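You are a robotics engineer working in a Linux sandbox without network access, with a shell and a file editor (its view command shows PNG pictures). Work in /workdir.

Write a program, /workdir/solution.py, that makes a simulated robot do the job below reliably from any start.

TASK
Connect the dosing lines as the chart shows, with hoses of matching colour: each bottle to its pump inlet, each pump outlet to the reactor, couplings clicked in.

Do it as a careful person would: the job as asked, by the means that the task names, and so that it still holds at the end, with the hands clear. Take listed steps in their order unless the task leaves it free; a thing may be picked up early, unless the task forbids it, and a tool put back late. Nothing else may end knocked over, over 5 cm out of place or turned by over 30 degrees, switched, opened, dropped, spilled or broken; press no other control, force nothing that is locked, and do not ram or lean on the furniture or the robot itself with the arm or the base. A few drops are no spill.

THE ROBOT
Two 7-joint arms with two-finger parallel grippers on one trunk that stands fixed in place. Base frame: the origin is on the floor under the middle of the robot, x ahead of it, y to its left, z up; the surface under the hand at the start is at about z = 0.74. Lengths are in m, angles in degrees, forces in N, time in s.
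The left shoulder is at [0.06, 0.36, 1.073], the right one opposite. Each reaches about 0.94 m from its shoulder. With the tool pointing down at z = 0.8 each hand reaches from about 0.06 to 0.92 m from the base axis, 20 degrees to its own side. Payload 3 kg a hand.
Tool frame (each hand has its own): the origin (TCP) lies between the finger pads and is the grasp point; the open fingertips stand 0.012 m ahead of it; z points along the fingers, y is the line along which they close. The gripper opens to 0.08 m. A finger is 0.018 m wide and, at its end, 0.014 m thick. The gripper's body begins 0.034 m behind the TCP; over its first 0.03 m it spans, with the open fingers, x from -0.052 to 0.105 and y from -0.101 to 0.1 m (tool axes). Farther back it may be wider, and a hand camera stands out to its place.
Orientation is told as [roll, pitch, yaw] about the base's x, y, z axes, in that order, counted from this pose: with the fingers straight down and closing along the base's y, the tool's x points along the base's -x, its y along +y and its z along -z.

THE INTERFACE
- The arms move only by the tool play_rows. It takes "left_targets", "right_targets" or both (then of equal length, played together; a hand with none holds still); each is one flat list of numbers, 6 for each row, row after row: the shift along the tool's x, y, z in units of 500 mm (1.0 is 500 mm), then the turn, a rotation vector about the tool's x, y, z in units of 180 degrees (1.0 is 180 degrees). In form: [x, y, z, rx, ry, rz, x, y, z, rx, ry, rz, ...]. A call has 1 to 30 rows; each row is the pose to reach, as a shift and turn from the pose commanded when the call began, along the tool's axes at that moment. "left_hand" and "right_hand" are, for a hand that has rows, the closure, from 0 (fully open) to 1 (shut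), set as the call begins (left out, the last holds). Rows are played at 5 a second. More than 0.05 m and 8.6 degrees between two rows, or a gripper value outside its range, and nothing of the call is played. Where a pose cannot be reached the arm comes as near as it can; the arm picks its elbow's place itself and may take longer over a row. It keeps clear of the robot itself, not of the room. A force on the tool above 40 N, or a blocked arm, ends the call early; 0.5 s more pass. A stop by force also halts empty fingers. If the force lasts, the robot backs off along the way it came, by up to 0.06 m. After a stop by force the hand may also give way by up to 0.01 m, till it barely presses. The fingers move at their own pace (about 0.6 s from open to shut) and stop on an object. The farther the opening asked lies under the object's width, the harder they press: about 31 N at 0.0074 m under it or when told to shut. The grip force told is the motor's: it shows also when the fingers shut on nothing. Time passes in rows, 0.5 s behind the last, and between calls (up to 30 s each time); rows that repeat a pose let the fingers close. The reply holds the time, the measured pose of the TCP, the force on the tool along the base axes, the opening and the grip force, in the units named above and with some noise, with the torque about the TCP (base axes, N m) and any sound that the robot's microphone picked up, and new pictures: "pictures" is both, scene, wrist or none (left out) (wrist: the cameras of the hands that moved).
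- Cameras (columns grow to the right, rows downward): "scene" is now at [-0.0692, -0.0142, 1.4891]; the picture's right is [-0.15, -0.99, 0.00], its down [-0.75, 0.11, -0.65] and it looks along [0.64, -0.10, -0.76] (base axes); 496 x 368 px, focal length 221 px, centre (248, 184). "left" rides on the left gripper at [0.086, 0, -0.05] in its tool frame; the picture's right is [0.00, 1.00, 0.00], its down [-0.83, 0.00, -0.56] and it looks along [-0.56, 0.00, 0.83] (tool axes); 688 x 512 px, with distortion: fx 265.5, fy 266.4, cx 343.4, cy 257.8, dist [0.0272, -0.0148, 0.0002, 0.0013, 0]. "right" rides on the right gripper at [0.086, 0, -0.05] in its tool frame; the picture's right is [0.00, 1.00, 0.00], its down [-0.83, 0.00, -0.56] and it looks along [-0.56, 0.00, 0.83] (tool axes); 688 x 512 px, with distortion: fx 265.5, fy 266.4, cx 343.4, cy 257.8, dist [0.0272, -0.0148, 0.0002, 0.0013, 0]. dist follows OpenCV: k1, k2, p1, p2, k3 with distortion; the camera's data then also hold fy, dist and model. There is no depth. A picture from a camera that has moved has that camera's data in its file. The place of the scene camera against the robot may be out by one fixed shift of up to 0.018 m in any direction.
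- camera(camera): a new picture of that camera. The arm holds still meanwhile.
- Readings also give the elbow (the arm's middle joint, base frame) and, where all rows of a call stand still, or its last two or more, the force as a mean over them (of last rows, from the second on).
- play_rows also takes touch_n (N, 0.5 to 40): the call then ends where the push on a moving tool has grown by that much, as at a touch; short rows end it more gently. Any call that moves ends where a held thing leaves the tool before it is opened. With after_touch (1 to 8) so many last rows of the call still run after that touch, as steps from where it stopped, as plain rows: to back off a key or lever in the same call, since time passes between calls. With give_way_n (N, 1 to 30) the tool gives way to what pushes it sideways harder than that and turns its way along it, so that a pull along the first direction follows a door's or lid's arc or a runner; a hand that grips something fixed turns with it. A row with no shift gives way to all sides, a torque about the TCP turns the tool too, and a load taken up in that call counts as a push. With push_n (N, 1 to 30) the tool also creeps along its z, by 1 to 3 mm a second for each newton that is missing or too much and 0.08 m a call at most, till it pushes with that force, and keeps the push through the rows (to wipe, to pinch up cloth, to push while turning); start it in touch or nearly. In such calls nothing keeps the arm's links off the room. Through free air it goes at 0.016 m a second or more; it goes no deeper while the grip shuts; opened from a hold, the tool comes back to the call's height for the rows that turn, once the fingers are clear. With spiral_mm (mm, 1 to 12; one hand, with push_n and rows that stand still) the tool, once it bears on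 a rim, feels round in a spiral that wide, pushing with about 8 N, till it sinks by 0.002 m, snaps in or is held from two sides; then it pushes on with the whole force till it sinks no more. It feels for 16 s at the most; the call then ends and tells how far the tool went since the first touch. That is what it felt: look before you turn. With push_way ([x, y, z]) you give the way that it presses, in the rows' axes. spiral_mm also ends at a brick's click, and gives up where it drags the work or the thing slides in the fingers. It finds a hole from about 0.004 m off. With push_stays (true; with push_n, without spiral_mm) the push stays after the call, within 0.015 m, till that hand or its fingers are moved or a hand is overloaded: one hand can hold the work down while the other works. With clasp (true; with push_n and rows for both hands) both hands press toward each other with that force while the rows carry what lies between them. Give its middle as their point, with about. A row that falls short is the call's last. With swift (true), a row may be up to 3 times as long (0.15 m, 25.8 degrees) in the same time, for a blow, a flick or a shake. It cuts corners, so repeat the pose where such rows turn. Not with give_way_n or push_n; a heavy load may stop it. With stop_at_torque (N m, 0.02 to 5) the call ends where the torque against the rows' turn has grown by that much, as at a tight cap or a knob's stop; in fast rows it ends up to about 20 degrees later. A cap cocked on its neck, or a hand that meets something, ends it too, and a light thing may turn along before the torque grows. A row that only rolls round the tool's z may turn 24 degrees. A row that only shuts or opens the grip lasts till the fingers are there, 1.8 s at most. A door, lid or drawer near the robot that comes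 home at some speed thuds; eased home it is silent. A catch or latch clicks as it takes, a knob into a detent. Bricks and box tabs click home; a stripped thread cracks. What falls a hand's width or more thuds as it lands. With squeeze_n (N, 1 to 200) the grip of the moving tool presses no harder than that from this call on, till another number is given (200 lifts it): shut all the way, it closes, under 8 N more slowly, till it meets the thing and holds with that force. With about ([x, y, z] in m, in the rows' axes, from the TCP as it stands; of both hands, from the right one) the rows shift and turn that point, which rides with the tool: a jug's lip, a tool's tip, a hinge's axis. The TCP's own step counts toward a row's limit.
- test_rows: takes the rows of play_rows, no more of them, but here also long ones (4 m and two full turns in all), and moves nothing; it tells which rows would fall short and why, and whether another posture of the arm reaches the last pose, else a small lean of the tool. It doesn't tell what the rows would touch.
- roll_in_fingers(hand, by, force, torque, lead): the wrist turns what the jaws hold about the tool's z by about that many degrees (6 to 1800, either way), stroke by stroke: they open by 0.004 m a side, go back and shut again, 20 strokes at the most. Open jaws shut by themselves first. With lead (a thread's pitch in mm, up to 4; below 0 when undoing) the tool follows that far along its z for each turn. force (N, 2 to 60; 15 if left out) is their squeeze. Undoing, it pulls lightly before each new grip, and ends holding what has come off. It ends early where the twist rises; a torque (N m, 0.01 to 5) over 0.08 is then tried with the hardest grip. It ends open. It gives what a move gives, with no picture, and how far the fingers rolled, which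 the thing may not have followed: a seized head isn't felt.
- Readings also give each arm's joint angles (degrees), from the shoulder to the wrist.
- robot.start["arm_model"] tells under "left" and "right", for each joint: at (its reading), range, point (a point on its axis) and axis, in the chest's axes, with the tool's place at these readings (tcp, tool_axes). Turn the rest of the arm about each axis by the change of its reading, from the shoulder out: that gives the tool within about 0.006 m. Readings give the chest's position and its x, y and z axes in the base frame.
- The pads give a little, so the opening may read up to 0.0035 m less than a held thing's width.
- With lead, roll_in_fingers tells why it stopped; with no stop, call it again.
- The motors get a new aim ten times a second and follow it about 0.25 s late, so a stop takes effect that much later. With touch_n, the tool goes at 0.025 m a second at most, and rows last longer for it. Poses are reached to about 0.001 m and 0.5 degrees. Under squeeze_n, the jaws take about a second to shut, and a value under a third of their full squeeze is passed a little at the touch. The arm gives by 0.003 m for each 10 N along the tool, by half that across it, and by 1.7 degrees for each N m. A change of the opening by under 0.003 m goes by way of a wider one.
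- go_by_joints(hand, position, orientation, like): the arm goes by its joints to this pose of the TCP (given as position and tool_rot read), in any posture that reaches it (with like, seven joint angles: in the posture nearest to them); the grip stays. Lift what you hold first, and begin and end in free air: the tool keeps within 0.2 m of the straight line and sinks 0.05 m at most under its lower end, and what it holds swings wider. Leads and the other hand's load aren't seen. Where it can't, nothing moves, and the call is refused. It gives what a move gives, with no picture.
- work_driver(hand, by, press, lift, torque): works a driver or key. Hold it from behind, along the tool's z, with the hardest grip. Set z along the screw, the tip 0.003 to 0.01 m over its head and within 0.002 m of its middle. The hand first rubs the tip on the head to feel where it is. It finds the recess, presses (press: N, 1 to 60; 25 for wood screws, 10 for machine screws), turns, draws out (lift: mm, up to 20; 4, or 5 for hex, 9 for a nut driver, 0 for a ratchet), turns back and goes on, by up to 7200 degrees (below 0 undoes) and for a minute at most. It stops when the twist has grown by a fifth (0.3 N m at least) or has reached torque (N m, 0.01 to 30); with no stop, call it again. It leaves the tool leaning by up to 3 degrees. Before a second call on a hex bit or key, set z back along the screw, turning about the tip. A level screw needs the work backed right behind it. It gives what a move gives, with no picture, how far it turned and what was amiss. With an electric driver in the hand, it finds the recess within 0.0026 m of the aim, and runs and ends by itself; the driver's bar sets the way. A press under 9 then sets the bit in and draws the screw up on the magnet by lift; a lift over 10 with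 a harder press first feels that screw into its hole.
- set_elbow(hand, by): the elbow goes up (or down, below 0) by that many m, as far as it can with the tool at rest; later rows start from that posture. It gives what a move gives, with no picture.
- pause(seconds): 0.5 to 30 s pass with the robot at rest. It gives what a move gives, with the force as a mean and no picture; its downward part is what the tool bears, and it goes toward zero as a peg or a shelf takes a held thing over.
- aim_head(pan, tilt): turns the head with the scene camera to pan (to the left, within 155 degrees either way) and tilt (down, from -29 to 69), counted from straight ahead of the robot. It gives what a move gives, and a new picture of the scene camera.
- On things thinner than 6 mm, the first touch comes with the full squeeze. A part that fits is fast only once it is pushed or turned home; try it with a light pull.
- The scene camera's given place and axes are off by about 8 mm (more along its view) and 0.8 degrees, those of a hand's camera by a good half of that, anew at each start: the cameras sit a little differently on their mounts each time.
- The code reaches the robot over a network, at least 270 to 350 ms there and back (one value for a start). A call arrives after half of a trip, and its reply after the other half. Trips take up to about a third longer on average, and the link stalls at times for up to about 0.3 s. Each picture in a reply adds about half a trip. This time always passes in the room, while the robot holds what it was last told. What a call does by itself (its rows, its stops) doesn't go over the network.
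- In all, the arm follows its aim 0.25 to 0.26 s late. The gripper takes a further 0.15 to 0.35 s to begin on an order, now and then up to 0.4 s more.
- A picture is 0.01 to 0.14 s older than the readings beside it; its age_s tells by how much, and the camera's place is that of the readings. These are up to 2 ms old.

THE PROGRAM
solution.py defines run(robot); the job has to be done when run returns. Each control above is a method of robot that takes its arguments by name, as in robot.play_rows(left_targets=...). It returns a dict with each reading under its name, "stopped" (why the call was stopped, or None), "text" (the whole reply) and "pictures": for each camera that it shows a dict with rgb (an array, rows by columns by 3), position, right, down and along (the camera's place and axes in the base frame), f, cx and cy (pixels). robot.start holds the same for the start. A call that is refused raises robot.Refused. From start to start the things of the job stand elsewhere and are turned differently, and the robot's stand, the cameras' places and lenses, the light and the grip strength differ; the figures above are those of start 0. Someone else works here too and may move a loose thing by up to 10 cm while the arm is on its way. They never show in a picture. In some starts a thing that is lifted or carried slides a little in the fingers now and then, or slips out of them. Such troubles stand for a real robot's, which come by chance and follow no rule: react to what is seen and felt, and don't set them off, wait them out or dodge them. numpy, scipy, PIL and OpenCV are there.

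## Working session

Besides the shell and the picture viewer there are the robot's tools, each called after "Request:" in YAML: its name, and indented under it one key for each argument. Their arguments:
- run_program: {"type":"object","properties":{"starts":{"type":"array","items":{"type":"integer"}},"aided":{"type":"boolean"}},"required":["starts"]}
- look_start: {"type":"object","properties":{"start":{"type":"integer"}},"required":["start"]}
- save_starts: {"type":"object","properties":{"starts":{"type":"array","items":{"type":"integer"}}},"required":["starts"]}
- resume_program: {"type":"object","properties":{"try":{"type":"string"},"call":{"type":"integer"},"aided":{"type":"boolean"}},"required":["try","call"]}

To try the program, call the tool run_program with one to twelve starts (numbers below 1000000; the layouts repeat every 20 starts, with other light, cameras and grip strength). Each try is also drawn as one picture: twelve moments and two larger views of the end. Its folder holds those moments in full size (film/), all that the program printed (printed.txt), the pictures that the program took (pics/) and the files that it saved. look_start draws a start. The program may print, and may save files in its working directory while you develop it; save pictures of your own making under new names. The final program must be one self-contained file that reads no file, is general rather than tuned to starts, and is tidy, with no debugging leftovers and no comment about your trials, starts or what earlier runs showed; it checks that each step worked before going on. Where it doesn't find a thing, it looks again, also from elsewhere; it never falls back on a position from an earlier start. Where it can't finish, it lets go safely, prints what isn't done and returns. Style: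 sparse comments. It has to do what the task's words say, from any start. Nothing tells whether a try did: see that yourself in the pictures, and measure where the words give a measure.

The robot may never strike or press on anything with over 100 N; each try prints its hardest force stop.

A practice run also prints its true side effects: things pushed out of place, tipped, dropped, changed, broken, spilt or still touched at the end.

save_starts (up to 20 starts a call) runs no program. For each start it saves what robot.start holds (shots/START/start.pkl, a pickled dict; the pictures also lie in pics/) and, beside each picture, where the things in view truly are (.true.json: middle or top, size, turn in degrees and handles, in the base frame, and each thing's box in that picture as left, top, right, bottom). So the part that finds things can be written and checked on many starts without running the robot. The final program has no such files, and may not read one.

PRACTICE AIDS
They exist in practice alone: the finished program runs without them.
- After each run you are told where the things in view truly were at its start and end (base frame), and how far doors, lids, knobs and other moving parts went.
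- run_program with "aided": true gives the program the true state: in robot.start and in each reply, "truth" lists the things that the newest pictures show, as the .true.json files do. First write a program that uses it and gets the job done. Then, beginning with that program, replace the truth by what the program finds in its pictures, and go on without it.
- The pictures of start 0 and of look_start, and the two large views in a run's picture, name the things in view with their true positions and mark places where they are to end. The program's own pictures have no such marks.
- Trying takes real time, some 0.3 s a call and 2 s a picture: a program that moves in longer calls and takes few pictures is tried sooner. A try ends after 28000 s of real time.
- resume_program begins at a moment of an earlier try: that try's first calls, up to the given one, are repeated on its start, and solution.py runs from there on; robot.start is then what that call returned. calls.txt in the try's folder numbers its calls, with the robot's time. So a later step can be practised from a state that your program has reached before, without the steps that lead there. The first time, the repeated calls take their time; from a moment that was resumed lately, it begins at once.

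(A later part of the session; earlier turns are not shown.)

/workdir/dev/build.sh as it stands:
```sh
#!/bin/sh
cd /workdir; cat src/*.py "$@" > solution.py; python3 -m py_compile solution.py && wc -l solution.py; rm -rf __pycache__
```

```bash
cd /workdir && cat src/b_see.py; ls runs | tail -30; ls dev
```

```text
# Per colour: hue, its tolerance, and the mix of log channels in which a tube stands out, with the least contrast.
COLOURS = {"red": (0, 18, (1, -1, 0), 0.22),
           "yellow": (50, 16, (0.5, 0.5, -1), 0.22),
           "blue": (219, 20, (-1, 0, 1), 0.14)}


def white_balance(picture):
    """Gains for the three channels that make the picture's commonest grey neutral."""
    rgb = np.asarray(picture["rgb"])[::3, ::3].reshape(-1, 3)
    logs = np.log(rgb[(rgb.min(1) > 30) & (rgb.max(1) < 245)].astype(np.float32))
    tints, cast = logs - logs[:, 1:2], np.zeros(3, np.float32)
    for radius in (0.3, 0.2, 0.1, 0.1, 0.07, 0.07):
        near = tints[np.linalg.norm(tints - cast, axis=1) < radius]
        cast = np.median(near, axis=0) if len(near) else cast
    return np.exp(-cast)


class View:
    """A picture with its camera; fix is the camera's error: shift and turn in its own axes, shift in the base's."""

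    def __init__(self, picture, fix, gains):
        self.rgb = np.asarray(picture["rgb"], np.float32) * gains
        self.lens = np.array([[picture["f"], 0, picture["cx"] - 0.5],
                              [0, picture.get("fy", picture["f"]), picture["cy"] - 0.5], [0, 0, 1.0]])
        self.dist = np.array(picture.get("dist", np.zeros(5)), float)
        told = np.column_stack([picture["right"], picture["down"], picture["along"]])
        self.told = np.array(picture["position"], float), Rotation.from_matrix(told).as_matrix()
        self.mount(fix)
        self.hue, self.sat, self.val = cv2.split(cv2.cvtColor(self.rgb / 255, cv2.COLOR_RGB2HSV))

    def mount(self, fix):
        self.place = self.told[0] + self.told[1] @ fix[:3] + fix[6:]
        self.axes = self.told[1] @ Rotation.from_rotvec(fix[3:6]).as_matrix()

    def project(self, points):
        c = (np.atleast_2d(points) - self.place) @ self.axes
        x, y = (c[:, :2] / np.maximum(c[:, 2:], 1e-3)).T
        k1, k2, p1, p2, k3 = self.dist
        r2 = np.minimum(x * x + y * y, 3.0)
        gain = 1 + r2 * (k1 + r2 * (k2 + r2 * k3))
        u = x * gain + 2 * p1 * x * y + p2 * (r2 + 2 * x * x)
        v = y * gain + p1 * (r2 + 2 * y * y) + 2 * p2 * x * y
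        return np.column_stack([u, v]) * np.diag(self.lens)[:2] + self.lens[:2, 2]

    def rays(self, pixels):
        flat = cv2.undistortPoints(np.reshape(pixels, (-1, 1, 2)).astype(float), self.lens, self.dist)[:, 0]
        d = np.column_stack([flat, np.ones(len(flat))]) @ self.axes.T
        return d / np.linalg.norm(d, axis=1, keepdims=True)

    def on_level(self, pixels, z):
        d = self.rays(pixels)
        return self.place + d * ((z - self.place[2]) / np.minimum(d[:, 2:], -1e-3))

    def mask(self, colour, saturation):
        hue, tolerance = COLOURS[colour][:2]
        return (np.abs((self.hue - hue + 180) % 360 - 180) < tolerance) & (self.sat > saturation) & (self.val > 0.06)

    def hose_mask(self, colour):
        mix, least = COLOURS[colour][2:]
        tint = np.log(cv2.GaussianBlur(self.rgb, (0, 0), 0.7) + 4) @ np.float32(mix)
        ground = cv2.medianBlur(np.clip(tint * 100 + 128, 0, 255).astype(np.uint8), 61) / 100 - 1.28
        return self.mask(colour, 0.55) | self.mask(colour, 0.3 if colour == "yellow" else 0.22) & (tint - ground > least)


def find_bores(view):
    """Grey spots that are wholly ringed by one of the colours, as (colour, pixel)."""
    found = []
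    chroma = view.sat * view.val
    for colour in COLOURS:
        collar = view.mask(colour, 0.5) & (view.val > 0.12)
        holes, _ = ndimage.label(ndimage.binary_fill_holes(collar) & ~collar)
        for i, box in enumerate(ndimage.find_objects(holes)):
            box = tuple(slice(max(s.start - 4, 0), s.stop + 4) for s in box)
            hole = holes[box] == i + 1
            if hole.sum() < 6 or view.sat[box][hole].min() > 0.38:
                continue
            wide = ndimage.binary_dilation(hole, iterations=2)
            ring = np.median(chroma[box][wide & ~ndimage.binary_dilation(hole)])
            weight = np.clip((0.8 - chroma[box] / ring) / 0.5, 0, 1) * wide
            if weight.sum() >= 4:
                row, column = ndimage.center_of_mass(weight)
                found.append((colour, np.array([column + box[1].start, row + box[0].start])))
    return found


def adjust(sights, fix):
    """The ports as (colour, point) and a better fix for each hand's camera, from sights (side, view, bores)."""
    ports = []
    for k, (_, view, bores) in enumerate(sights):
        for colour, pixel in bores:
            point = view.on_level(pixel, SURFACE + PORT_HEIGHT)[0]
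            same = [p for p in ports if p[0] == colour and np.linalg.norm(p[1] - point) < 0.03]
            if same:
                same[0][2][k] = pixel
            else:
                ports.append((colour, point, {k: pixel}))
    ports = [p for p in ports if len(p[2]) >= 3]
    if not ports:
        return [], fix
    seen = np.array([[k in p[2] for p in ports] for k in range(len(sights))])
    pixels = np.array([[p[2].get(k, (0, 0)) for p in ports] for k in range(len(sights))])

    def fixes(x):
        return {side: fix[side] + change for side, change in zip(SIDES, x[:18].reshape(2, 9))}

    def misses(x):
        for side, view, _ in sights:
            view.mount(fixes(x)[side])
        return (np.array([view.project(x[18:].reshape(-1, 3)) for _, view, _ in sights]) - pixels) * seen[..., None]

    usual = np.tile(np.repeat([0.006, 0.012, 0.0003], 3), 2)
    x = np.concatenate([np.zeros(18)] + [p[1] for p in ports])
    x = least_squares(lambda x: np.concatenate([misses(x).ravel() / 0.2, x[:18] / usual]), x, loss="soft_l1", x_scale=0.001).x
    agree = ((np.linalg.norm(misses(x), axis=2) < 1.5) & seen).sum(0)
    points = x[18:].reshape(-1, 3)
    good = (agree >= 3) & (np.abs(points[:, 2] - np.median(points[:, 2])) < 0.01)
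    return [(p[0], point) for p, point, ok in zip(ports, points, good) if ok], fixes(x)


def outline(view, pose):
    """Corners of a coupling's outline in the picture, its sides and their outward normals."""
    pixels = view.project(pose[0] + BODY @ pose[1].T)
    hull = pixels[cv2.convexHull(pixels.astype(np.float32), returnPoints=False)[:, 0]]
    side = np.roll(hull, -1, 0) - hull
    return hull, side, side[:, ::-1] * [1, -1] / np.maximum(np.linalg.norm(side, axis=1, keepdims=True), 1e-9)


def edge_points(view, mask, pose, reach, count=120):
    """Where the colour ends, looked for across the outline."""
    hull, side, normal = outline(view, pose)
    ends = np.concatenate([[0], np.cumsum(np.linalg.norm(side, axis=1))])
    at = np.linspace(0, ends[-1], count, endpoint=False)
    k = np.minimum(np.searchsorted(ends, at, "right") - 1, len(side) - 1)
    start = hull[k] + side[k] * ((at - ends[k]) / np.maximum(ends[k + 1] - ends[k], 1e-9))[:, None]
    t = np.arange(-reach - 2, reach + 2.1, 0.5)
    line = (start[:, None] + t[:, None] * normal[k][:, None]).astype(np.float32)
    rgb, inside = (cv2.remap(a.astype(np.float32), line[..., 0], line[..., 1], cv2.INTER_CUBIC) for a in (view.rgb, mask))
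    change = np.linalg.norm(np.gradient(rgb, axis=1), axis=2)
    score = change[:, 4:-4] * np.clip(inside[:, :-8], 0, 1) * np.clip(1.3 - inside[:, 8:], 0.3, 1)
    near = score.argmax(1)[:, None] + np.arange(2, 7)
    weight = np.take_along_axis(change, near, 1)
    weight = np.clip(weight - 0.6 * weight.max(1, keepdims=True), 0, None) + 1e-9
    return (start + normal[k] * ((weight * t[near]).sum(1) / weight.sum(1))[:, None])[score.max(1) > 5]


def fit_coupling(views, colour, guess, shift, tilt):
    """The pose (shoulder, axes) that fits the pictures, and the share of its outline that agrees with them.

    shift (m) and tilt (degrees) tell how far the guess may be out.
    """
    spread = np.array([shift] * 3 + [np.radians(tilt)] * 2 + [0.17])
    masks = [view.mask(colour, 0.3) for view in views]

    def fit(frame):
        def posed(x):
            return guess[0] + x[:3] * spread[:3], frame @ Rotation.from_rotvec(x[3:] * spread[3:]).as_matrix()

        def misses(x):
            outlines = [outline(view, posed(x)) for view in views]
            return np.concatenate([(e @ normal.T - (normal * hull).sum(1)).max(1)
                                   for e, (hull, _, normal) in zip(edges, outlines)])

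        x = np.zeros(6)
        for reach, soft in ((9, 4.0), (5, 2.0), (3, 0.7), (2, 0.5)):
            edges = [edge_points(view, mask, posed(x), reach) for view, mask in zip(views, masks)]
            if min(map(len, edges)) < 20:
                return guess, 0.0
            x = least_squares(lambda x: np.concatenate([np.arctan(misses(x) / soft) * soft, x]), x, max_nfev=15).x
        return posed(x), np.clip(1 - (misses(x) / 1.5) ** 2, 0, None).sum() / 120 / len(views)

    return max((fit(guess[1] @ turn(Z, roll)) for roll in (0, 15, 30)), key=lambda f: f[1])


def find_coupling(view, colour, guess, reach):
    """The best fit of a coupling that points about as guessed and lies within reach of the guess."""
    half = guess[1][:, 2] * BODY[:, 2].min() / 2
    middle = guess[0] + half
    depth = max((middle - view.place) @ view.axes[:, 2], 0.05)
    scale = view.lens[0, 0] / depth
    size = 2 * int(0.004 * scale) + 1
    mask = cv2.morphologyEx(view.mask(colour, 0.35).astype(np.uint8), cv2.MORPH_CLOSE, np.ones((3, 3)))
    mask = cv2.morphologyEx(mask, cv2.MORPH_OPEN, cv2.getStructuringElement(cv2.MORPH_ELLIPSE, (size, size)))
    _, _, stats, pixels = cv2.connectedComponentsWithStats(mask)
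    starts = []
    for area, pixel in zip(stats[1:, 4] / scale ** 2 / 0.00043, pixels[1:]):
        ray = view.rays(pixel)[0]
        starts.append(view.place + ray * depth / np.sqrt(area) / (ray @ view.axes[:, 2]) - half)
    starts = sorted(starts, key=lambda p: np.linalg.norm(p - guess[0]))[:3]
    starts = [p for p in starts if np.linalg.norm(p - guess[0]) < reach + 0.02] + [guess[0]]
    fits = [fit_coupling([view], colour, (p, guess[1]), 0.01, 3.5) for p in starts]
    return max([f for f in fits if np.linalg.norm(f[0][0] - guess[0]) < reach] + [(guess, 0.0)], key=lambda f: f[1])


def plumbed(coupling):
    """A coupling that seems to hang nearly straight is taken as plumb: one picture tells a small tilt poorly."""
    axis = coupling[1][:, 2]
    if -axis[2] < np.cos(np.radians(6)):
        return coupling
    return coupling[0] + (axis + Z) * BODY[:, 2].min() / 2, HANGING


def strands(points, cell=0.003, gap=0.016):
    """Centre lines, in steps of 5 mm, that start at a coupling of a hose in this cloud of points."""
    if len(points) < 30:
        return []
    cells = np.unique(np.round(points / cell), axis=0) * cell
    tree = cKDTree(cells)
    graph = tree.sparse_distance_matrix(tree, gap).tocsr()
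    _, labels = connected_components(graph, directed=False)
    lines = []
    for label in np.flatnonzero(np.bincount(labels) >= 30):
        part = np.flatnonzero(labels == label)
        there = dijkstra(graph, False, part[0])[part]
        there = dijkstra(graph, False, part[there.argmax()])[part]
        back = dijkstra(graph, False, part[there.argmax()])[part]
        length = there.max()
        if length < 0.13:
            continue
        at = np.arange(0, length, 0.005)
        weight = np.exp(-0.5 * ((at[:, None] - there) / 0.004) ** 2) * (there + back < length + 0.012)
        line, bulk = weight @ cells[part] / weight.sum(1, keepdims=True), weight.sum(1)
        for way in (1, -1):
            if bulk[::way][1:5].mean() > 1.35 * np.median(bulk[::way][9:25]):
                lines.append(line[::way])
    return lines


def find_hoses(view, colour, rig):
    """The centre lines of the loose hoses that the picture shows on the table."""
    pixels = np.argwhere(view.hose_mask(colour))[:, ::-1]
    if not len(pixels):
        return []
    points = view.on_level(pixels, rig.table + 0.012)
    return strands(points[(np.linalg.norm(points - view.place, axis=1) < 0.75) & ~rig.hides(view.place, points)])
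016b
017_start12
018_start10
018_start3
018_start7
019_start0
019_start1
019_start10
019_start12
019_start14
019_start2
019_start4
019_start5
019_start6
019_start7
019_start8
019_start9
020_start7
021_start1
021_start14
021_start23
021_start24
021_start27
021_start31
021_start33
021_start35
021_start36
021_start37
021_start38
021_start39
a.png
b.png
bench.py
bench019.pkl
bench2.py
build.sh
c.png
cal0.pkl
cfit.py
conv16.py
e1.py
e10.py
e11.py
e12.py
e2.py
e3.py
e4.py
e5.py
e6.py
e7.py
e8.py
e9.py
kin.py
last.sh
layouts.pkl
lib.py
load.py
mkbench.py
mont.py
rl.py
scenes0.png
scenes1.png
sol021.py
t1.py
t10.py
t11.py
t12.py
t13.py
t14.py
t15.py
t16.py
t17.py
t18.py
t19.py
t2.py
t20.py
t21.py
t22.py
t23.py
t24.py
t25.py
t26.py
t27.py
t3.py
t30.py
t31.py
t32.py
t33.py
t34.py
t35.py
t36.py
t37.py
t4.py
t5.py
t6.py
t7.py
t8.py
t9.py
tail.py
tri0.py
vis.py
x
x1.py
x2.py
x3.py
```

```bash
cd /workdir && sh dev/build.sh dev/tail.py dev/x3.py
```

```text
1226 solution.py
```

Request:
run_program:
  starts: [0,1,2,3,4,5,7,10,15,16,17,18]
  aided: true

```text
start 0: the program ran to its end; ended at 821 s after 438 calls; force stops 0; side effects: none; picture: runs/022_start0/film.png
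truly, at the start (base frame, m): red hose middle [0.404, 0.118, 0.75]; red coupling middle [0.411, 0.297, 0.754], turned 132.0 degrees; red coupling middle [0.396, -0.062, 0.754], turned 130.0 degrees; yellow hose middle [0.451, 0.116, 0.75]; yellow coupling middle [0.458, 0.295, 0.754], turned 132.0 degrees; yellow coupling middle [0.443, -0.064, 0.754], turned 130.0 degrees; blue hose middle [0.498, 0.114, 0.75]; blue coupling middle [0.505, 0.294, 0.754], turned 132.0 degrees; blue coupling middle [0.49, -0.066, 0.754], turned 130.0 degrees; yellow hose middle [0.402, -0.371, 0.75]; yellow coupling middle [0.407, -0.191, 0.754], turned 133.0 degrees; yellow coupling middle [0.396, -0.551, 0.754], turned 131.0 degrees; blue hose middle [0.449, -0.372, 0.75]; blue coupling middle [0.454, -0.192, 0.754], turned 133.0 degrees; blue coupling middle [0.443, -0.552, 0.754], turned 131.0 degrees; red hose middle [0.496, -0.374, 0.75]
truly, at the end (base frame, m): red hose middle [0.637, -0.028, 0.952]; red coupling middle [0.644, 0.028, 0.86], turned -102.0 degrees; red coupling middle [0.595, -0.093, 0.859], turned -135.0 degrees; yellow hose middle [0.699, -0.029, 0.95]; yellow coupling middle [0.706, 0.029, 0.86], turned -108.0 degrees; yellow coupling middle [0.649, -0.092, 0.859], turned -141.0 degrees; blue hose middle [0.669, -0.013, 0.937]; blue coupling middle [0.581, 0.027, 0.86], turned -101.0 degrees; blue coupling middle [0.703, -0.091, 0.859], turned -146.0 degrees; yellow hose middle [0.477, -0.211, 0.75]; yellow coupling middle [0.476, -0.031, 0.754], turned 122.0 degrees; yellow coupling middle [0.483, -0.391, 0.754], turned 137.0 degrees; blue hose middle [0.694, -0.258, 0.937]; blue coupling middle [0.705, -0.181, 0.859], turned -21.0 degrees; blue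 coupling middle [0.62, -0.309, 0.859], turned -80.0 degrees; red hose middle [0.661, -0.246, 0.947]
a held thing left the tool
a held thing left the tool
no hose found that can be gripped
no hose found that can be gripped
no hose found that can be gripped
no hose found that can be gripped
no hose found that can be gripped
no hose found that can be gripped
no hose found that can be gripped
no hose found that can be gripped
a held thing left the tool
DONE [2, 2, 2, 0, 2, 2]

start 1: the program ran to its end; ended at 1533 s after 680 calls; force stops 1, the hardest at 40 N; side effects: dp red hose0 a on the floor; dp red hose0 b on the floor; picture: runs/022_start1/film.png
truly, at the start (base frame, m): red hose middle [0.288, 0.284, 0.75]; red coupling middle [0.286, 0.464, 0.754], turned 135.0 degrees; red coupling middle [0.29, 0.104, 0.754], turned 133.0 degrees; yellow hose middle [0.335, 0.285, 0.75]; yellow coupling middle [0.333, 0.465, 0.754], turned 135.0 degrees; yellow coupling middle [0.337, 0.105, 0.754], turned 133.0 degrees; blue hose middle [0.382, 0.285, 0.75]; blue coupling middle [0.38, 0.465, 0.754], turned 135.0 degrees; blue coupling middle [0.384, 0.105, 0.754], turned 133.0 degrees; yellow hose middle [0.309, -0.218, 0.75]; yellow coupling middle [0.307, -0.038, 0.754], turned 135.0 degrees; yellow coupling middle [0.31, -0.398, 0.754], turned 133.0 degrees; blue hose middle [0.356, -0.217, 0.75]; blue coupling middle [0.357, -0.397, 0.754], turned 133.0 degrees; red hose middle [0.403, -0.217, 0.75]; red coupling middle [0.401, -0.037, 0.754], turned 135.0 degrees
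truly, at the end (base frame, m): red coupling middle [-0.011, 0.814, 0.008], turned -58.0 degrees; yellow hose middle [0.597, 0.089, 0.937]; yellow coupling middle [0.544, 0.059, 0.859], turned 29.0 degrees; yellow coupling middle [0.601, 0.18, 0.86], turned 82.0 degrees; blue hose middle [0.359, 0.28, 0.751]; blue coupling middle [0.425, 0.406, 0.748], turned -107.0 degrees; blue coupling middle [0.375, 0.131, 0.754], turned -102.0 degrees; yellow hose middle [0.534, -0.058, 0.956]; yellow coupling middle [0.541, -0.108, 0.859], turned -53.0 degrees; blue hose middle [0.549, -0.074, 0.948]; blue coupling middle [0.598, -0.03, 0.859], turned -41.0 degrees; blue coupling middle [0.512, -0.157, 0.859], turned -96.0 degrees; red hose middle [0.534, -0.104, 0.952]; red coupling middle [0.49, -0.031, 0.859], turned -51.0 degrees; red coupling middle [0.569, -0.158, 0.859], turned -79.0 degrees; blue-capped bottle middle [0.477, 0.179, 0.8], turned -90.0 degrees
the hose no longer lies where it was seen
a held thing left the tool
no coupling hangs where it should
no click
no click
no click
the coupling does not click in
the hanging coupling is not seen
the hanging coupling is not seen
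the hanging coupling is not seen
the hanging coupling is not seen
the hanging coupling is not seen
a held thing left the tool
a held thing left the tool
no click
no click
no click
the coupling does not click in
no click
no click
no click
the coupling does not click in
the hanging coupling is not seen
the hanging coupling is not seen
the coupling has slid in the left hand
stopped in row 7 (right hand): the held thing left the tool; the commanded pose is now the
no hose found that can be gripped
DONE [2, 0, 2, 2, 2, 0]

start 2: the program ran to its end; ended at 1778 s after 811 calls; force stops 0; side effects: none; picture: runs/022_start2/film.png
truly, at the start (base frame, m): red hose middle [0.297, 0.215, 0.75]; red coupling middle [0.303, 0.395, 0.754], turned 133.0 degrees; red coupling middle [0.29, 0.036, 0.754], turned 130.0 degrees; yellow hose middle [0.344, 0.214, 0.75]; yellow coupling middle [0.35, 0.394, 0.754], turned 133.0 degrees; yellow coupling middle [0.337, 0.034, 0.754], turned 130.0 degrees; blue hose middle [0.391, 0.212, 0.75]; blue coupling middle [0.397, 0.392, 0.754], turned 133.0 degrees; blue coupling middle [0.384, 0.032, 0.754], turned 130.0 degrees; yellow hose middle [0.297, -0.249, 0.75]; yellow coupling middle [0.299, -0.069, 0.754], turned 134.0 degrees; yellow coupling middle [0.294, -0.429, 0.754], turned 131.0 degrees; blue hose middle [0.344, -0.249, 0.75]; blue coupling middle [0.346, -0.069, 0.754], turned 134.0 degrees; blue coupling middle [0.341, -0.429, 0.754], turned 131.0 degrees; red hose middle [0.391, -0.25, 0.75]
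truly, at the end (base frame, m): red hose middle [0.297, 0.215, 0.75]; red coupling middle [0.303, 0.395, 0.754], turned -166.0 degrees; red coupling middle [0.29, 0.036, 0.754], turned -167.0 degrees; yellow hose middle [0.592, 0.055, 0.951]; yellow coupling middle [0.61, 0.132, 0.86], turned -93.0 degrees; yellow coupling middle [0.551, 0.011, 0.859], turned -130.0 degrees; blue hose middle [0.59, 0.091, 0.906]; blue coupling middle [0.485, 0.132, 0.86], turned -107.0 degrees; blue coupling middle [0.605, 0.011, 0.859], turned -156.0 degrees; yellow hose middle [0.445, -0.04, 0.799]; yellow coupling middle [0.407, -0.043, 0.754], turned -167.0 degrees; yellow coupling middle [0.417, -0.165, 0.757], turned -46.0 degrees; blue hose middle [0.561, -0.129, 0.951]; blue coupling middle [0.605, -0.078, 0.859], turned -40.0 degrees; blue coupling middle [0.519, -0.206, 0.859], turned -91.0 degrees; red hose middle [0.34, 0.262, 0.751]
the left hand has lost its coupling
the hose no longer lies where it was seen
a held thing left the tool
no hose found that can be gripped
no hose found that can be gripped
no hose found that can be gripped
no hose found that can be gripped
no hose found that can be gripped
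no hose found that can be gripped
no hose found that can be gripped
no hose found that can be gripped
the left hand has lost its coupling
no click
no click
the coupling has slid in the left hand
no click
no click
no click
the coupling does not click in
no click
no click
no click
the coupling does not click in
the hanging coupling is not seen
no click
no click
no click
the coupling does not click in
the hanging coupling is not seen
the hanging coupling is not seen
the fingers missed the coupling
the fingers missed the coupling
the fingers missed the coupling
no coupling hangs where it should
the hanging coupling is not seen
the hanging coupling is not seen
the hanging coupling is not seen
the hanging coupling is not seen
DONE [2, 2, 2, 0, 0, 0]

start 3: the program ran to its end; ended at 1145 s after 609 calls; force stops 1, the hardest at 40 N; side effects: none; picture: runs/022_start3/film.png
truly, at the start (base frame, m): red hose middle [0.305, 0.247, 0.75]; red coupling middle [0.308, 0.427, 0.754], turned 134.0 degrees; red coupling middle [0.302, 0.066, 0.754], turned 131.0 degrees; yellow hose middle [0.352, 0.246, 0.75]; yellow coupling middle [0.355, 0.426, 0.754], turned 134.0 degrees; yellow coupling middle [0.349, 0.066, 0.754], turned 131.0 degrees; blue hose middle [0.399, 0.245, 0.75]; blue coupling middle [0.402, 0.425, 0.754], turned 134.0 degrees; blue coupling middle [0.396, 0.065, 0.754], turned 131.0 degrees; yellow hose middle [0.294, -0.229, 0.75]; yellow coupling middle [0.284, -0.049, 0.754], turned 138.0 degrees; yellow coupling middle [0.304, -0.409, 0.754], turned 135.0 degrees; blue hose middle [0.341, -0.226, 0.75]; blue coupling middle [0.331, -0.046, 0.754], turned 138.0 degrees; blue coupling middle [0.35, -0.406, 0.754], turned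 135.0 degrees; red hose middle [0.388, -0.224, 0.75]
truly, at the end (base frame, m): red hose middle [0.535, -0.106, 0.952]; red coupling middle [0.49, -0.038, 0.859], turned -42.0 degrees; red coupling middle [0.57, -0.164, 0.859], turned -77.0 degrees; yellow hose middle [0.361, -0.242, 0.751]; yellow coupling middle [0.432, -0.363, 0.75], turned 113.0 degrees; yellow coupling middle [0.368, -0.093, 0.757], turned 101.0 degrees; blue hose middle [0.548, -0.081, 0.948]; blue coupling middle [0.598, -0.036, 0.859], turned -40.0 degrees; blue coupling middle [0.513, -0.163, 0.859], turned -90.0 degrees; yellow hose middle [0.536, -0.062, 0.956]; yellow coupling middle [0.544, -0.037, 0.859], turned -52.0 degrees; yellow coupling middle [0.543, -0.114, 0.859], turned -55.0 degrees; blue hose middle [0.457, -0.147, 0.75]; blue coupling middle [0.39, 0.014, 0.748], turned -139.0 degrees; blue coupling middle [0.437, -0.311, 0.748], turned -48.0 degrees; red hose middle [0.397, -0.223, 0.75]
a held thing left the tool
no hose found that can be gripped
no hose found that can be gripped
no hose found that can be gripped
no hose found that can be gripped
no hose found that can be gripped
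no hose found that can be gripped
no hose found that can be gripped
the left hand has lost its coupling
the left hand fell short
the right hand fell short
no coupling hangs where it should
the hanging coupling is not seen
the hanging coupling is not seen
the hanging coupling is not seen
the hanging coupling is not seen
the hanging coupling is not seen
the fingers missed the tube
the fingers missed the tube
the fingers missed the tube
the fingers missed the tube
the fingers missed the tube
the fingers missed the tube
the fingers missed the tube
the fingers missed the tube
stopped in row 10 (right hand): the force on the tool passed its limit at 40 N (the readin
DONE [2, 0, 2, 0, 2, 0]

start 4: the program ran to its end; ended at 912 s after 434 calls; force stops 0; side effects: none; picture: runs/022_start4/film.png
truly, at the start (base frame, m): red hose middle [0.293, 0.249, 0.75]; red coupling middle [0.296, 0.429, 0.754], turned 133.0 degrees; red coupling middle [0.289, 0.069, 0.754], turned 131.0 degrees; yellow hose middle [0.34, 0.248, 0.75]; yellow coupling middle [0.343, 0.428, 0.754], turned 133.0 degrees; yellow coupling middle [0.336, 0.068, 0.754], turned 131.0 degrees; blue hose middle [0.387, 0.247, 0.75]; blue coupling middle [0.39, 0.427, 0.754], turned 133.0 degrees; blue coupling middle [0.383, 0.067, 0.754], turned 131.0 degrees; yellow hose middle [0.303, -0.205, 0.75]; yellow coupling middle [0.303, -0.025, 0.754], turned 135.0 degrees; yellow coupling middle [0.303, -0.385, 0.754], turned 132.0 degrees; blue hose middle [0.35, -0.205, 0.75]; blue coupling middle [0.35, -0.025, 0.754], turned 135.0 degrees; blue coupling middle [0.35, -0.385, 0.754], turned 132.0 degrees; red hose middle [0.397, -0.205, 0.75]
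truly, at the end (base frame, m): red hose middle [0.538, -0.124, 0.951]; red coupling middle [0.485, -0.059, 0.859], turned -40.0 degrees; red coupling middle [0.563, -0.187, 0.859], turned -77.0 degrees; yellow hose middle [0.572, -0.099, 0.945]; yellow coupling middle [0.535, -0.137, 0.859], turned 142.0 degrees; yellow coupling middle [0.539, -0.059, 0.859], turned 155.0 degrees; blue hose middle [0.576, 0.107, 0.907]; blue coupling middle [0.476, 0.152, 0.86], turned -98.0 degrees; blue coupling middle [0.594, 0.03, 0.86], turned -114.0 degrees; yellow hose middle [0.604, 0.09, 0.942]; yellow coupling middle [0.6, 0.15, 0.86], turned -84.0 degrees; yellow coupling middle [0.54, 0.03, 0.859], turned -142.0 degrees; blue hose middle [0.55, -0.113, 0.95]; blue coupling middle [0.593, -0.06, 0.859], turned -41.0 degrees; blue coupling middle [0.505, -0.186, 0.859], turned -91.0 degrees; red hose middle [0.552, 0.056, 0.923]
a held thing left the tool
the hanging coupling is not seen
a held thing left the tool
a held thing left the tool
DONE [2, 2, 2, 2, 2, 2]

start 5: the program ran to its end; ended at 940 s after 510 calls; force stops 0; side effects: none; picture: runs/022_start5/film.png
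truly, at the start (base frame, m): red hose middle [0.298, 0.207, 0.75]; red coupling middle [0.304, 0.387, 0.754], turned 133.0 degrees; red coupling middle [0.292, 0.027, 0.754], turned 130.0 degrees; yellow hose middle [0.345, 0.205, 0.75]; yellow coupling middle [0.351, 0.385, 0.754], turned 133.0 degrees; yellow coupling middle [0.339, 0.026, 0.754], turned 130.0 degrees; blue hose middle [0.392, 0.204, 0.75]; blue coupling middle [0.398, 0.384, 0.754], turned 133.0 degrees; blue coupling middle [0.386, 0.024, 0.754], turned 130.0 degrees; yellow hose middle [0.3, -0.287, 0.75]; yellow coupling middle [0.297, -0.107, 0.754], turned 136.0 degrees; yellow coupling middle [0.303, -0.467, 0.754], turned 133.0 degrees; blue hose middle [0.347, -0.286, 0.75]; blue coupling middle [0.344, -0.106, 0.754], turned 136.0 degrees; blue coupling middle [0.35, -0.466, 0.754], turned 133.0 degrees; red hose middle [0.394, -0.286, 0.75]
truly, at the end (base frame, m): red hose middle [0.443, 0.06, 0.818]; red coupling middle [0.417, 0.179, 0.763], turned -107.0 degrees; red coupling middle [0.403, 0.046, 0.756], turned -120.0 degrees; yellow hose middle [0.579, -0.124, 0.937]; yellow coupling middle [0.535, -0.152, 0.859], turned 87.0 degrees; yellow coupling middle [0.539, -0.075, 0.859], turned 155.0 degrees; blue hose middle [0.573, 0.091, 0.913]; blue coupling middle [0.473, 0.135, 0.861], turned -89.0 degrees; blue coupling middle [0.593, 0.015, 0.859], turned -148.0 degrees; yellow hose middle [0.588, 0.079, 0.951]; yellow coupling middle [0.597, 0.135, 0.86], turned -87.0 degrees; yellow coupling middle [0.539, 0.015, 0.859], turned -136.0 degrees; blue hose middle [0.438, -0.089, 0.799]; blue coupling middle [0.326, -0.016, 0.751], turned -104.0 degrees; blue coupling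 middle [0.423, -0.204, 0.753], turned -60.0 degrees; red hose middle [0.523, 0.061, 0.952]
a held thing left the tool
no hose found that can be gripped
no hose found that can be gripped
no hose found that can be gripped
no hose found that can be gripped
no hose found that can be gripped
no hose found that can be gripped
no hose found that can be gripped
the right hand has lost its coupling
a held thing left the tool
no hose found that can be gripped
no hose found that can be gripped
no hose found that can be gripped
no hose found that can be gripped
no hose found that can be gripped
no hose found that can be gripped
no hose found that can be gripped
DONE [2, 0, 2, 2, 2, 0]

start 7: the program ran to its end; ended at 1144 s after 518 calls; force stops 0; side effects: none; picture: runs/022_start7/film.png
truly, at the start (base frame, m): red hose middle [0.297, 0.059, 0.75]; red coupling middle [0.302, 0.239, 0.754], turned 133.0 degrees; red coupling middle [0.292, -0.121, 0.754], turned 131.0 degrees; yellow hose middle [0.344, 0.058, 0.75]; yellow coupling middle [0.349, 0.238, 0.754], turned 133.0 degrees; yellow coupling middle [0.339, -0.122, 0.754], turned 131.0 degrees; blue hose middle [0.391, 0.057, 0.75]; blue coupling middle [0.396, 0.237, 0.754], turned 133.0 degrees; blue coupling middle [0.386, -0.123, 0.754], turned 131.0 degrees; yellow hose middle [0.289, -0.398, 0.75]; yellow coupling middle [0.282, -0.218, 0.754], turned 137.0 degrees; yellow coupling middle [0.296, -0.578, 0.754], turned 135.0 degrees; blue hose middle [0.336, -0.396, 0.75]; blue coupling middle [0.329, -0.217, 0.754], turned 137.0 degrees; blue coupling middle [0.343, -0.576, 0.754], turned 135.0 degrees; red hose middle [0.383, -0.395, 0.75]
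truly, at the end (base frame, m): red hose middle [0.554, -0.304, 0.94]; red coupling middle [0.482, -0.248, 0.859], turned -17.0 degrees; red coupling middle [0.562, -0.374, 0.859], turned -68.0 degrees; yellow hose middle [0.582, -0.094, 0.952]; yellow coupling middle [0.593, -0.037, 0.86], turned -109.0 degrees; yellow coupling middle [0.536, -0.158, 0.859], turned -136.0 degrees; blue hose middle [0.57, -0.082, 0.912]; blue coupling middle [0.469, -0.038, 0.86], turned -100.0 degrees; blue coupling middle [0.59, -0.158, 0.859], turned -150.0 degrees; yellow hose middle [0.289, -0.398, 0.75]; yellow coupling middle [0.282, -0.218, 0.754], turned 169.0 degrees; yellow coupling middle [0.296, -0.578, 0.754], turned 83.0 degrees; blue hose middle [0.434, 0.034, 0.749]; blue coupling middle [0.407, -0.121, 0.755], turned 112.0 degrees; blue coupling middle [0.399, 0.183, 0.754], turned 81.0 degrees; red hose middle [0.52, -0.113, 0.951]
a held thing left the tool
stopped in row 5 (left hand): the held thing left the tool; the commanded pose is now the 
no coupling hangs where it should
no click
the coupling has slid in the right hand
the hanging coupling is not seen
the hanging coupling is not seen
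the hanging coupling is not seen
the hanging coupling is not seen
the hanging coupling is not seen
the left hand fell short
the left hand fell short
the left hand fell short
the left hand fell short
the left hand fell short
the left hand fell short
the left hand fell short
the left hand fell short
the left hand fell short
the left hand fell short
a held thing left the tool
DONE [2, 0, 2, 0, 2, 2]

start 10: the program ran to its end; ended at 882 s after 421 calls; force stops 0; side effects: none; picture: runs/022_start10/film.png
truly, at the start (base frame, m): red hose middle [0.301, 0.095, 0.75]; red coupling middle [0.295, 0.274, 0.754], turned 137.0 degrees; red coupling middle [0.308, -0.085, 0.754], turned 134.0 degrees; yellow hose middle [0.348, 0.096, 0.75]; yellow coupling middle [0.342, 0.276, 0.754], turned 137.0 degrees; yellow coupling middle [0.355, -0.084, 0.754], turned 134.0 degrees; blue hose middle [0.395, 0.098, 0.75]; blue coupling middle [0.389, 0.278, 0.754], turned 137.0 degrees; blue coupling middle [0.402, -0.082, 0.754], turned 134.0 degrees; yellow hose middle [0.303, -0.355, 0.75]; yellow coupling middle [0.303, -0.175, 0.754], turned 135.0 degrees; yellow coupling middle [0.303, -0.535, 0.754], turned 132.0 degrees; blue hose middle [0.35, -0.355, 0.75]; blue coupling middle [0.35, -0.175, 0.754], turned 135.0 degrees; blue coupling middle [0.35, -0.535, 0.754], turned 132.0 degrees; red hose middle [0.397, -0.355, 0.75]
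truly, at the end (base frame, m): red hose middle [0.526, -0.036, 0.953]; red coupling middle [0.542, 0.041, 0.862], turned -84.0 degrees; red coupling middle [0.491, -0.079, 0.859], turned -134.0 degrees; yellow hose middle [0.604, -0.019, 0.945]; yellow coupling middle [0.604, 0.04, 0.86], turned -108.0 degrees; yellow coupling middle [0.545, -0.08, 0.859], turned -141.0 degrees; blue hose middle [0.573, -0.009, 0.927]; blue coupling middle [0.48, 0.041, 0.86], turned -101.0 degrees; blue coupling middle [0.599, -0.08, 0.859], turned -112.0 degrees; yellow hose middle [0.54, -0.194, 0.956]; yellow coupling middle [0.54, -0.247, 0.859], turned -51.0 degrees; blue hose middle [0.549, -0.215, 0.948]; blue coupling middle [0.598, -0.17, 0.859], turned -46.0 degrees; blue coupling middle [0.51, -0.296, 0.859], turned -84.0 degrees; red hose middle [0.537, -0.236, 0.952]; red coupling middle [0.49, -0.169, 0.859], turned -28.0 degrees
a held thing left the tool
the hose no longer lies where it was seen
a held thing left the tool
a held thing left the tool
DONE [2, 2, 2, 2, 2, 2]

start 15: the program ran to its end; ended at 813 s after 394 calls; force stops 0; side effects: none; picture: runs/022_start15/film.png
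truly, at the start (base frame, m): red hose middle [0.343, 0.202, 0.75]; red coupling middle [0.347, 0.382, 0.754], turned 133.0 degrees; red coupling middle [0.339, 0.022, 0.754], turned 131.0 degrees; yellow hose middle [0.39, 0.201, 0.75]; yellow coupling middle [0.394, 0.381, 0.754], turned 133.0 degrees; yellow coupling middle [0.386, 0.021, 0.754], turned 131.0 degrees; blue hose middle [0.437, 0.2, 0.75]; blue coupling middle [0.441, 0.38, 0.754], turned 133.0 degrees; blue coupling middle [0.433, 0.02, 0.754], turned 131.0 degrees; yellow hose middle [0.353, -0.255, 0.75]; yellow coupling middle [0.353, -0.075, 0.754], turned 135.0 degrees; yellow coupling middle [0.353, -0.435, 0.754], turned 132.0 degrees; blue hose middle [0.4, -0.255, 0.75]; blue coupling middle [0.4, -0.075, 0.754], turned 135.0 degrees; blue coupling middle [0.4, -0.435, 0.754], turned 132.0 degrees; red hose middle [0.447, -0.255, 0.75]
truly, at the end (base frame, m): red hose middle [0.59, -0.136, 0.95]; red coupling middle [0.613, -0.203, 0.859], turned -78.0 degrees; yellow hose middle [0.628, 0.079, 0.954]; yellow coupling middle [0.647, 0.135, 0.86], turned -102.0 degrees; yellow coupling middle [0.589, 0.015, 0.859], turned -136.0 degrees; blue hose middle [0.602, -0.127, 0.949]; blue coupling middle [0.643, -0.075, 0.859], turned -40.0 degrees; blue coupling middle [0.556, -0.202, 0.859], turned -90.0 degrees; yellow hose middle [0.619, -0.115, 0.948]; yellow coupling middle [0.589, -0.075, 0.859], turned -19.0 degrees; yellow coupling middle [0.586, -0.153, 0.859], turned -41.0 degrees; blue hose middle [0.59, 0.068, 0.947]; blue coupling middle [0.523, 0.135, 0.86], turned -95.0 degrees; blue coupling middle [0.643, 0.015, 0.86], turned -130.0 degrees; red hose middle [0.567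, 0.06, 0.953]; red coupling middle [0.585, 0.135, 0.86], turned -95.0 degrees
a held thing left the tool
a held thing left the tool
a held thing left the tool
DONE [2, 2, 2, 2, 2, 2]

start 16: the program ran to its end; ended at 820 s after 411 calls; force stops 0; side effects: none; picture: runs/022_start16/film.png
truly, at the start (base frame, m): red hose middle [0.341, 0.165, 0.75]; red coupling middle [0.349, 0.345, 0.754], turned 132.0 degrees; red coupling middle [0.332, -0.015, 0.754], turned 130.0 degrees; yellow hose middle [0.388, 0.163, 0.75]; yellow coupling middle [0.396, 0.343, 0.754], turned 132.0 degrees; yellow coupling middle [0.379, -0.017, 0.754], turned 130.0 degrees; blue hose middle [0.434, 0.161, 0.75]; blue coupling middle [0.443, 0.341, 0.754], turned 132.0 degrees; blue coupling middle [0.426, -0.019, 0.754], turned 130.0 degrees; yellow hose middle [0.348, -0.29, 0.75]; yellow coupling middle [0.349, -0.11, 0.754], turned 135.0 degrees; yellow coupling middle [0.348, -0.47, 0.754], turned 132.0 degrees; blue hose middle [0.395, -0.29, 0.75]; blue coupling middle [0.396, -0.11, 0.754], turned 135.0 degrees; blue coupling middle [0.395, -0.47, 0.754], turned 132.0 degrees; red hose middle [0.442, -0.29, 0.75]
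truly, at the end (base frame, m): red hose middle [0.581, -0.211, 0.953]; red coupling middle [0.536, -0.144, 0.859], turned -31.0 degrees; red coupling middle [0.616, -0.27, 0.859], turned -76.0 degrees; yellow hose middle [0.635, 0.011, 0.951]; yellow coupling middle [0.645, 0.068, 0.86], turned -106.0 degrees; yellow coupling middle [0.588, -0.054, 0.859], turned -140.0 degrees; blue hose middle [0.593, -0.189, 0.948]; blue coupling middle [0.644, -0.143, 0.859], turned -37.0 degrees; blue coupling middle [0.559, -0.271, 0.859], turned -86.0 degrees; yellow hose middle [0.582, -0.168, 0.955]; yellow coupling middle [0.59, -0.143, 0.859], turned -39.0 degrees; yellow coupling middle [0.587, -0.221, 0.859], turned -48.0 degrees; blue hose middle [0.6, -0.001, 0.943]; blue coupling middle [0.521, 0.065, 0.86], turned -85.0 degrees; blue coupling middle [0.642, -0.053, 0.859], turned -135.0 degrees; red hose middle [0.569, -0.012, 0.951]
a held thing left the tool
a held thing left the tool
a held thing left the tool
DONE [2, 2, 2, 2, 2, 2]

start 17: the program ran to its end; ended at 1335 s after 659 calls; force stops 0; side effects: none; picture: runs/022_start17/film.png
truly, at the start (base frame, m): red hose middle [0.396, 0.186, 0.75]; red coupling middle [0.398, 0.366, 0.754], turned 134.0 degrees; red coupling middle [0.394, 0.006, 0.754], turned 132.0 degrees; yellow hose middle [0.443, 0.185, 0.75]; yellow coupling middle [0.445, 0.365, 0.754], turned 134.0 degrees; yellow coupling middle [0.441, 0.005, 0.754], turned 132.0 degrees; blue hose middle [0.49, 0.185, 0.75]; blue coupling middle [0.492, 0.365, 0.754], turned 134.0 degrees; blue coupling middle [0.488, 0.005, 0.754], turned 132.0 degrees; yellow hose middle [0.387, -0.289, 0.75]; yellow coupling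 middle [0.39, -0.109, 0.754], turned 134.0 degrees; yellow coupling middle [0.383, -0.469, 0.754], turned 131.0 degrees; blue hose middle [0.434, -0.29, 0.75]; blue coupling middle [0.437, -0.11, 0.754], turned 134.0 degrees; blue coupling middle [0.43, -0.47, 0.754], turned 131.0 degrees; red hose middle [0.481, -0.291, 0.75]
truly, at the end (base frame, m): red hose middle [0.515, -0.149, 0.751]; red coupling middle [0.462, 0.018, 0.754], turned -148.0 degrees; red coupling middle [0.476, -0.305, 0.754], turned -59.0 degrees; yellow hose middle [0.398, -0.333, 0.751]; yellow coupling middle [0.415, -0.166, 0.754], turned -48.0 degrees; yellow coupling middle [0.446, -0.467, 0.754], turned -76.0 degrees; blue hose middle [0.514, -0.03, 0.748]; blue coupling middle [0.473, 0.144, 0.754], turned -160.0 degrees; blue coupling middle [0.512, -0.202, 0.752], turned -36.0 degrees; yellow hose middle [0.686, 0.004, 0.948]; yellow coupling middle [0.697, 0.086, 0.86], turned -89.0 degrees; yellow coupling middle [0.639, -0.035, 0.859], turned -122.0 degrees; blue hose middle [0.627, 0.007, 0.947]; blue coupling middle [0.573, 0.086, 0.86], turned -88.0 degrees; blue coupling middle [0.693, -0.035, 0.859], turned -106.0 degrees; red hose middle [0.622, 0.009, 0.951]
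a held thing left the tool
no hose found that can be gripped
no hose found that can be gripped
no hose found that can be gripped
no hose found that can be gripped
no hose found that can be gripped
no hose found that can be gripped
no hose found that can be gripped
the right hand has lost its coupling
no coupling hangs where it should
the hanging coupling is not seen
no click
no click
no click
the coupling does not click in
no click
no click
no click
the coupling does not click in
the hanging coupling is not seen
the hanging coupling is not seen
no coupling hangs where it should
a held thing left the tool
no hose found that can be gripped
no hose found that can be gripped
no hose found that can be gripped
no hose found that can be gripped
no hose found that can be gripped
no hose found that can be gripped
no hose found that can be gripped
DONE [2, 0, 2, 0, 2, 0]

start 18: the program ran to its end; ended at 845 s after 400 calls; force stops 0; side effects: none; picture: runs/022_start18/film.png
truly, at the start (base frame, m): red hose middle [0.345, 0.259, 0.75]; red coupling middle [0.339, 0.439, 0.754], turned 137.0 degrees; red coupling middle [0.35, 0.079, 0.754], turned 134.0 degrees; yellow hose middle [0.392, 0.261, 0.75]; yellow coupling middle [0.386, 0.441, 0.754], turned 137.0 degrees; yellow coupling middle [0.397, 0.081, 0.754], turned 134.0 degrees; blue hose middle [0.439, 0.262, 0.75]; blue coupling middle [0.433, 0.442, 0.754], turned 137.0 degrees; blue coupling middle [0.444, 0.082, 0.754], turned 134.0 degrees; yellow hose middle [0.353, -0.205, 0.75]; yellow coupling middle [0.353, -0.025, 0.754], turned 135.0 degrees; yellow coupling middle [0.353, -0.385, 0.754], turned 132.0 degrees; blue hose middle [0.4, -0.205, 0.75]; blue coupling middle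 [0.4, -0.025, 0.754], turned 135.0 degrees; blue coupling middle [0.4, -0.385, 0.754], turned 132.0 degrees; red hose middle [0.447, -0.205, 0.75]
truly, at the end (base frame, m): red hose middle [0.581, -0.096, 0.952]; red coupling middle [0.613, -0.152, 0.859], turned -77.0 degrees; yellow hose middle [0.581, -0.047, 0.955]; yellow coupling middle [0.589, -0.025, 0.859], turned -36.0 degrees; yellow coupling middle [0.585, -0.102, 0.859], turned -53.0 degrees; blue hose middle [0.624, 0.139, 0.917]; blue coupling middle [0.523, 0.186, 0.86], turned -102.0 degrees; blue coupling middle [0.643, 0.065, 0.86], turned -160.0 degrees; yellow hose middle [0.648, 0.12, 0.945]; yellow coupling middle [0.647, 0.185, 0.86], turned -98.0 degrees; yellow coupling middle [0.589, 0.065, 0.859], turned -162.0 degrees; blue hose middle [0.652, -0.105, 0.899]; blue coupling middle [0.643, -0.025, 0.859], turned -38.0 degrees; blue coupling middle [0.556, -0.152, 0.859], turned -78.0 degrees; red hose middle [0.572, 0.111, 0.952]; red coupling middle [0.585, 0.185, 0.86], turned -97.0 degrees
a held thing left the tool
a held thing left the tool
no click
a held thing left the tool
DONE [2, 2, 2, 2, 2, 2]
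```

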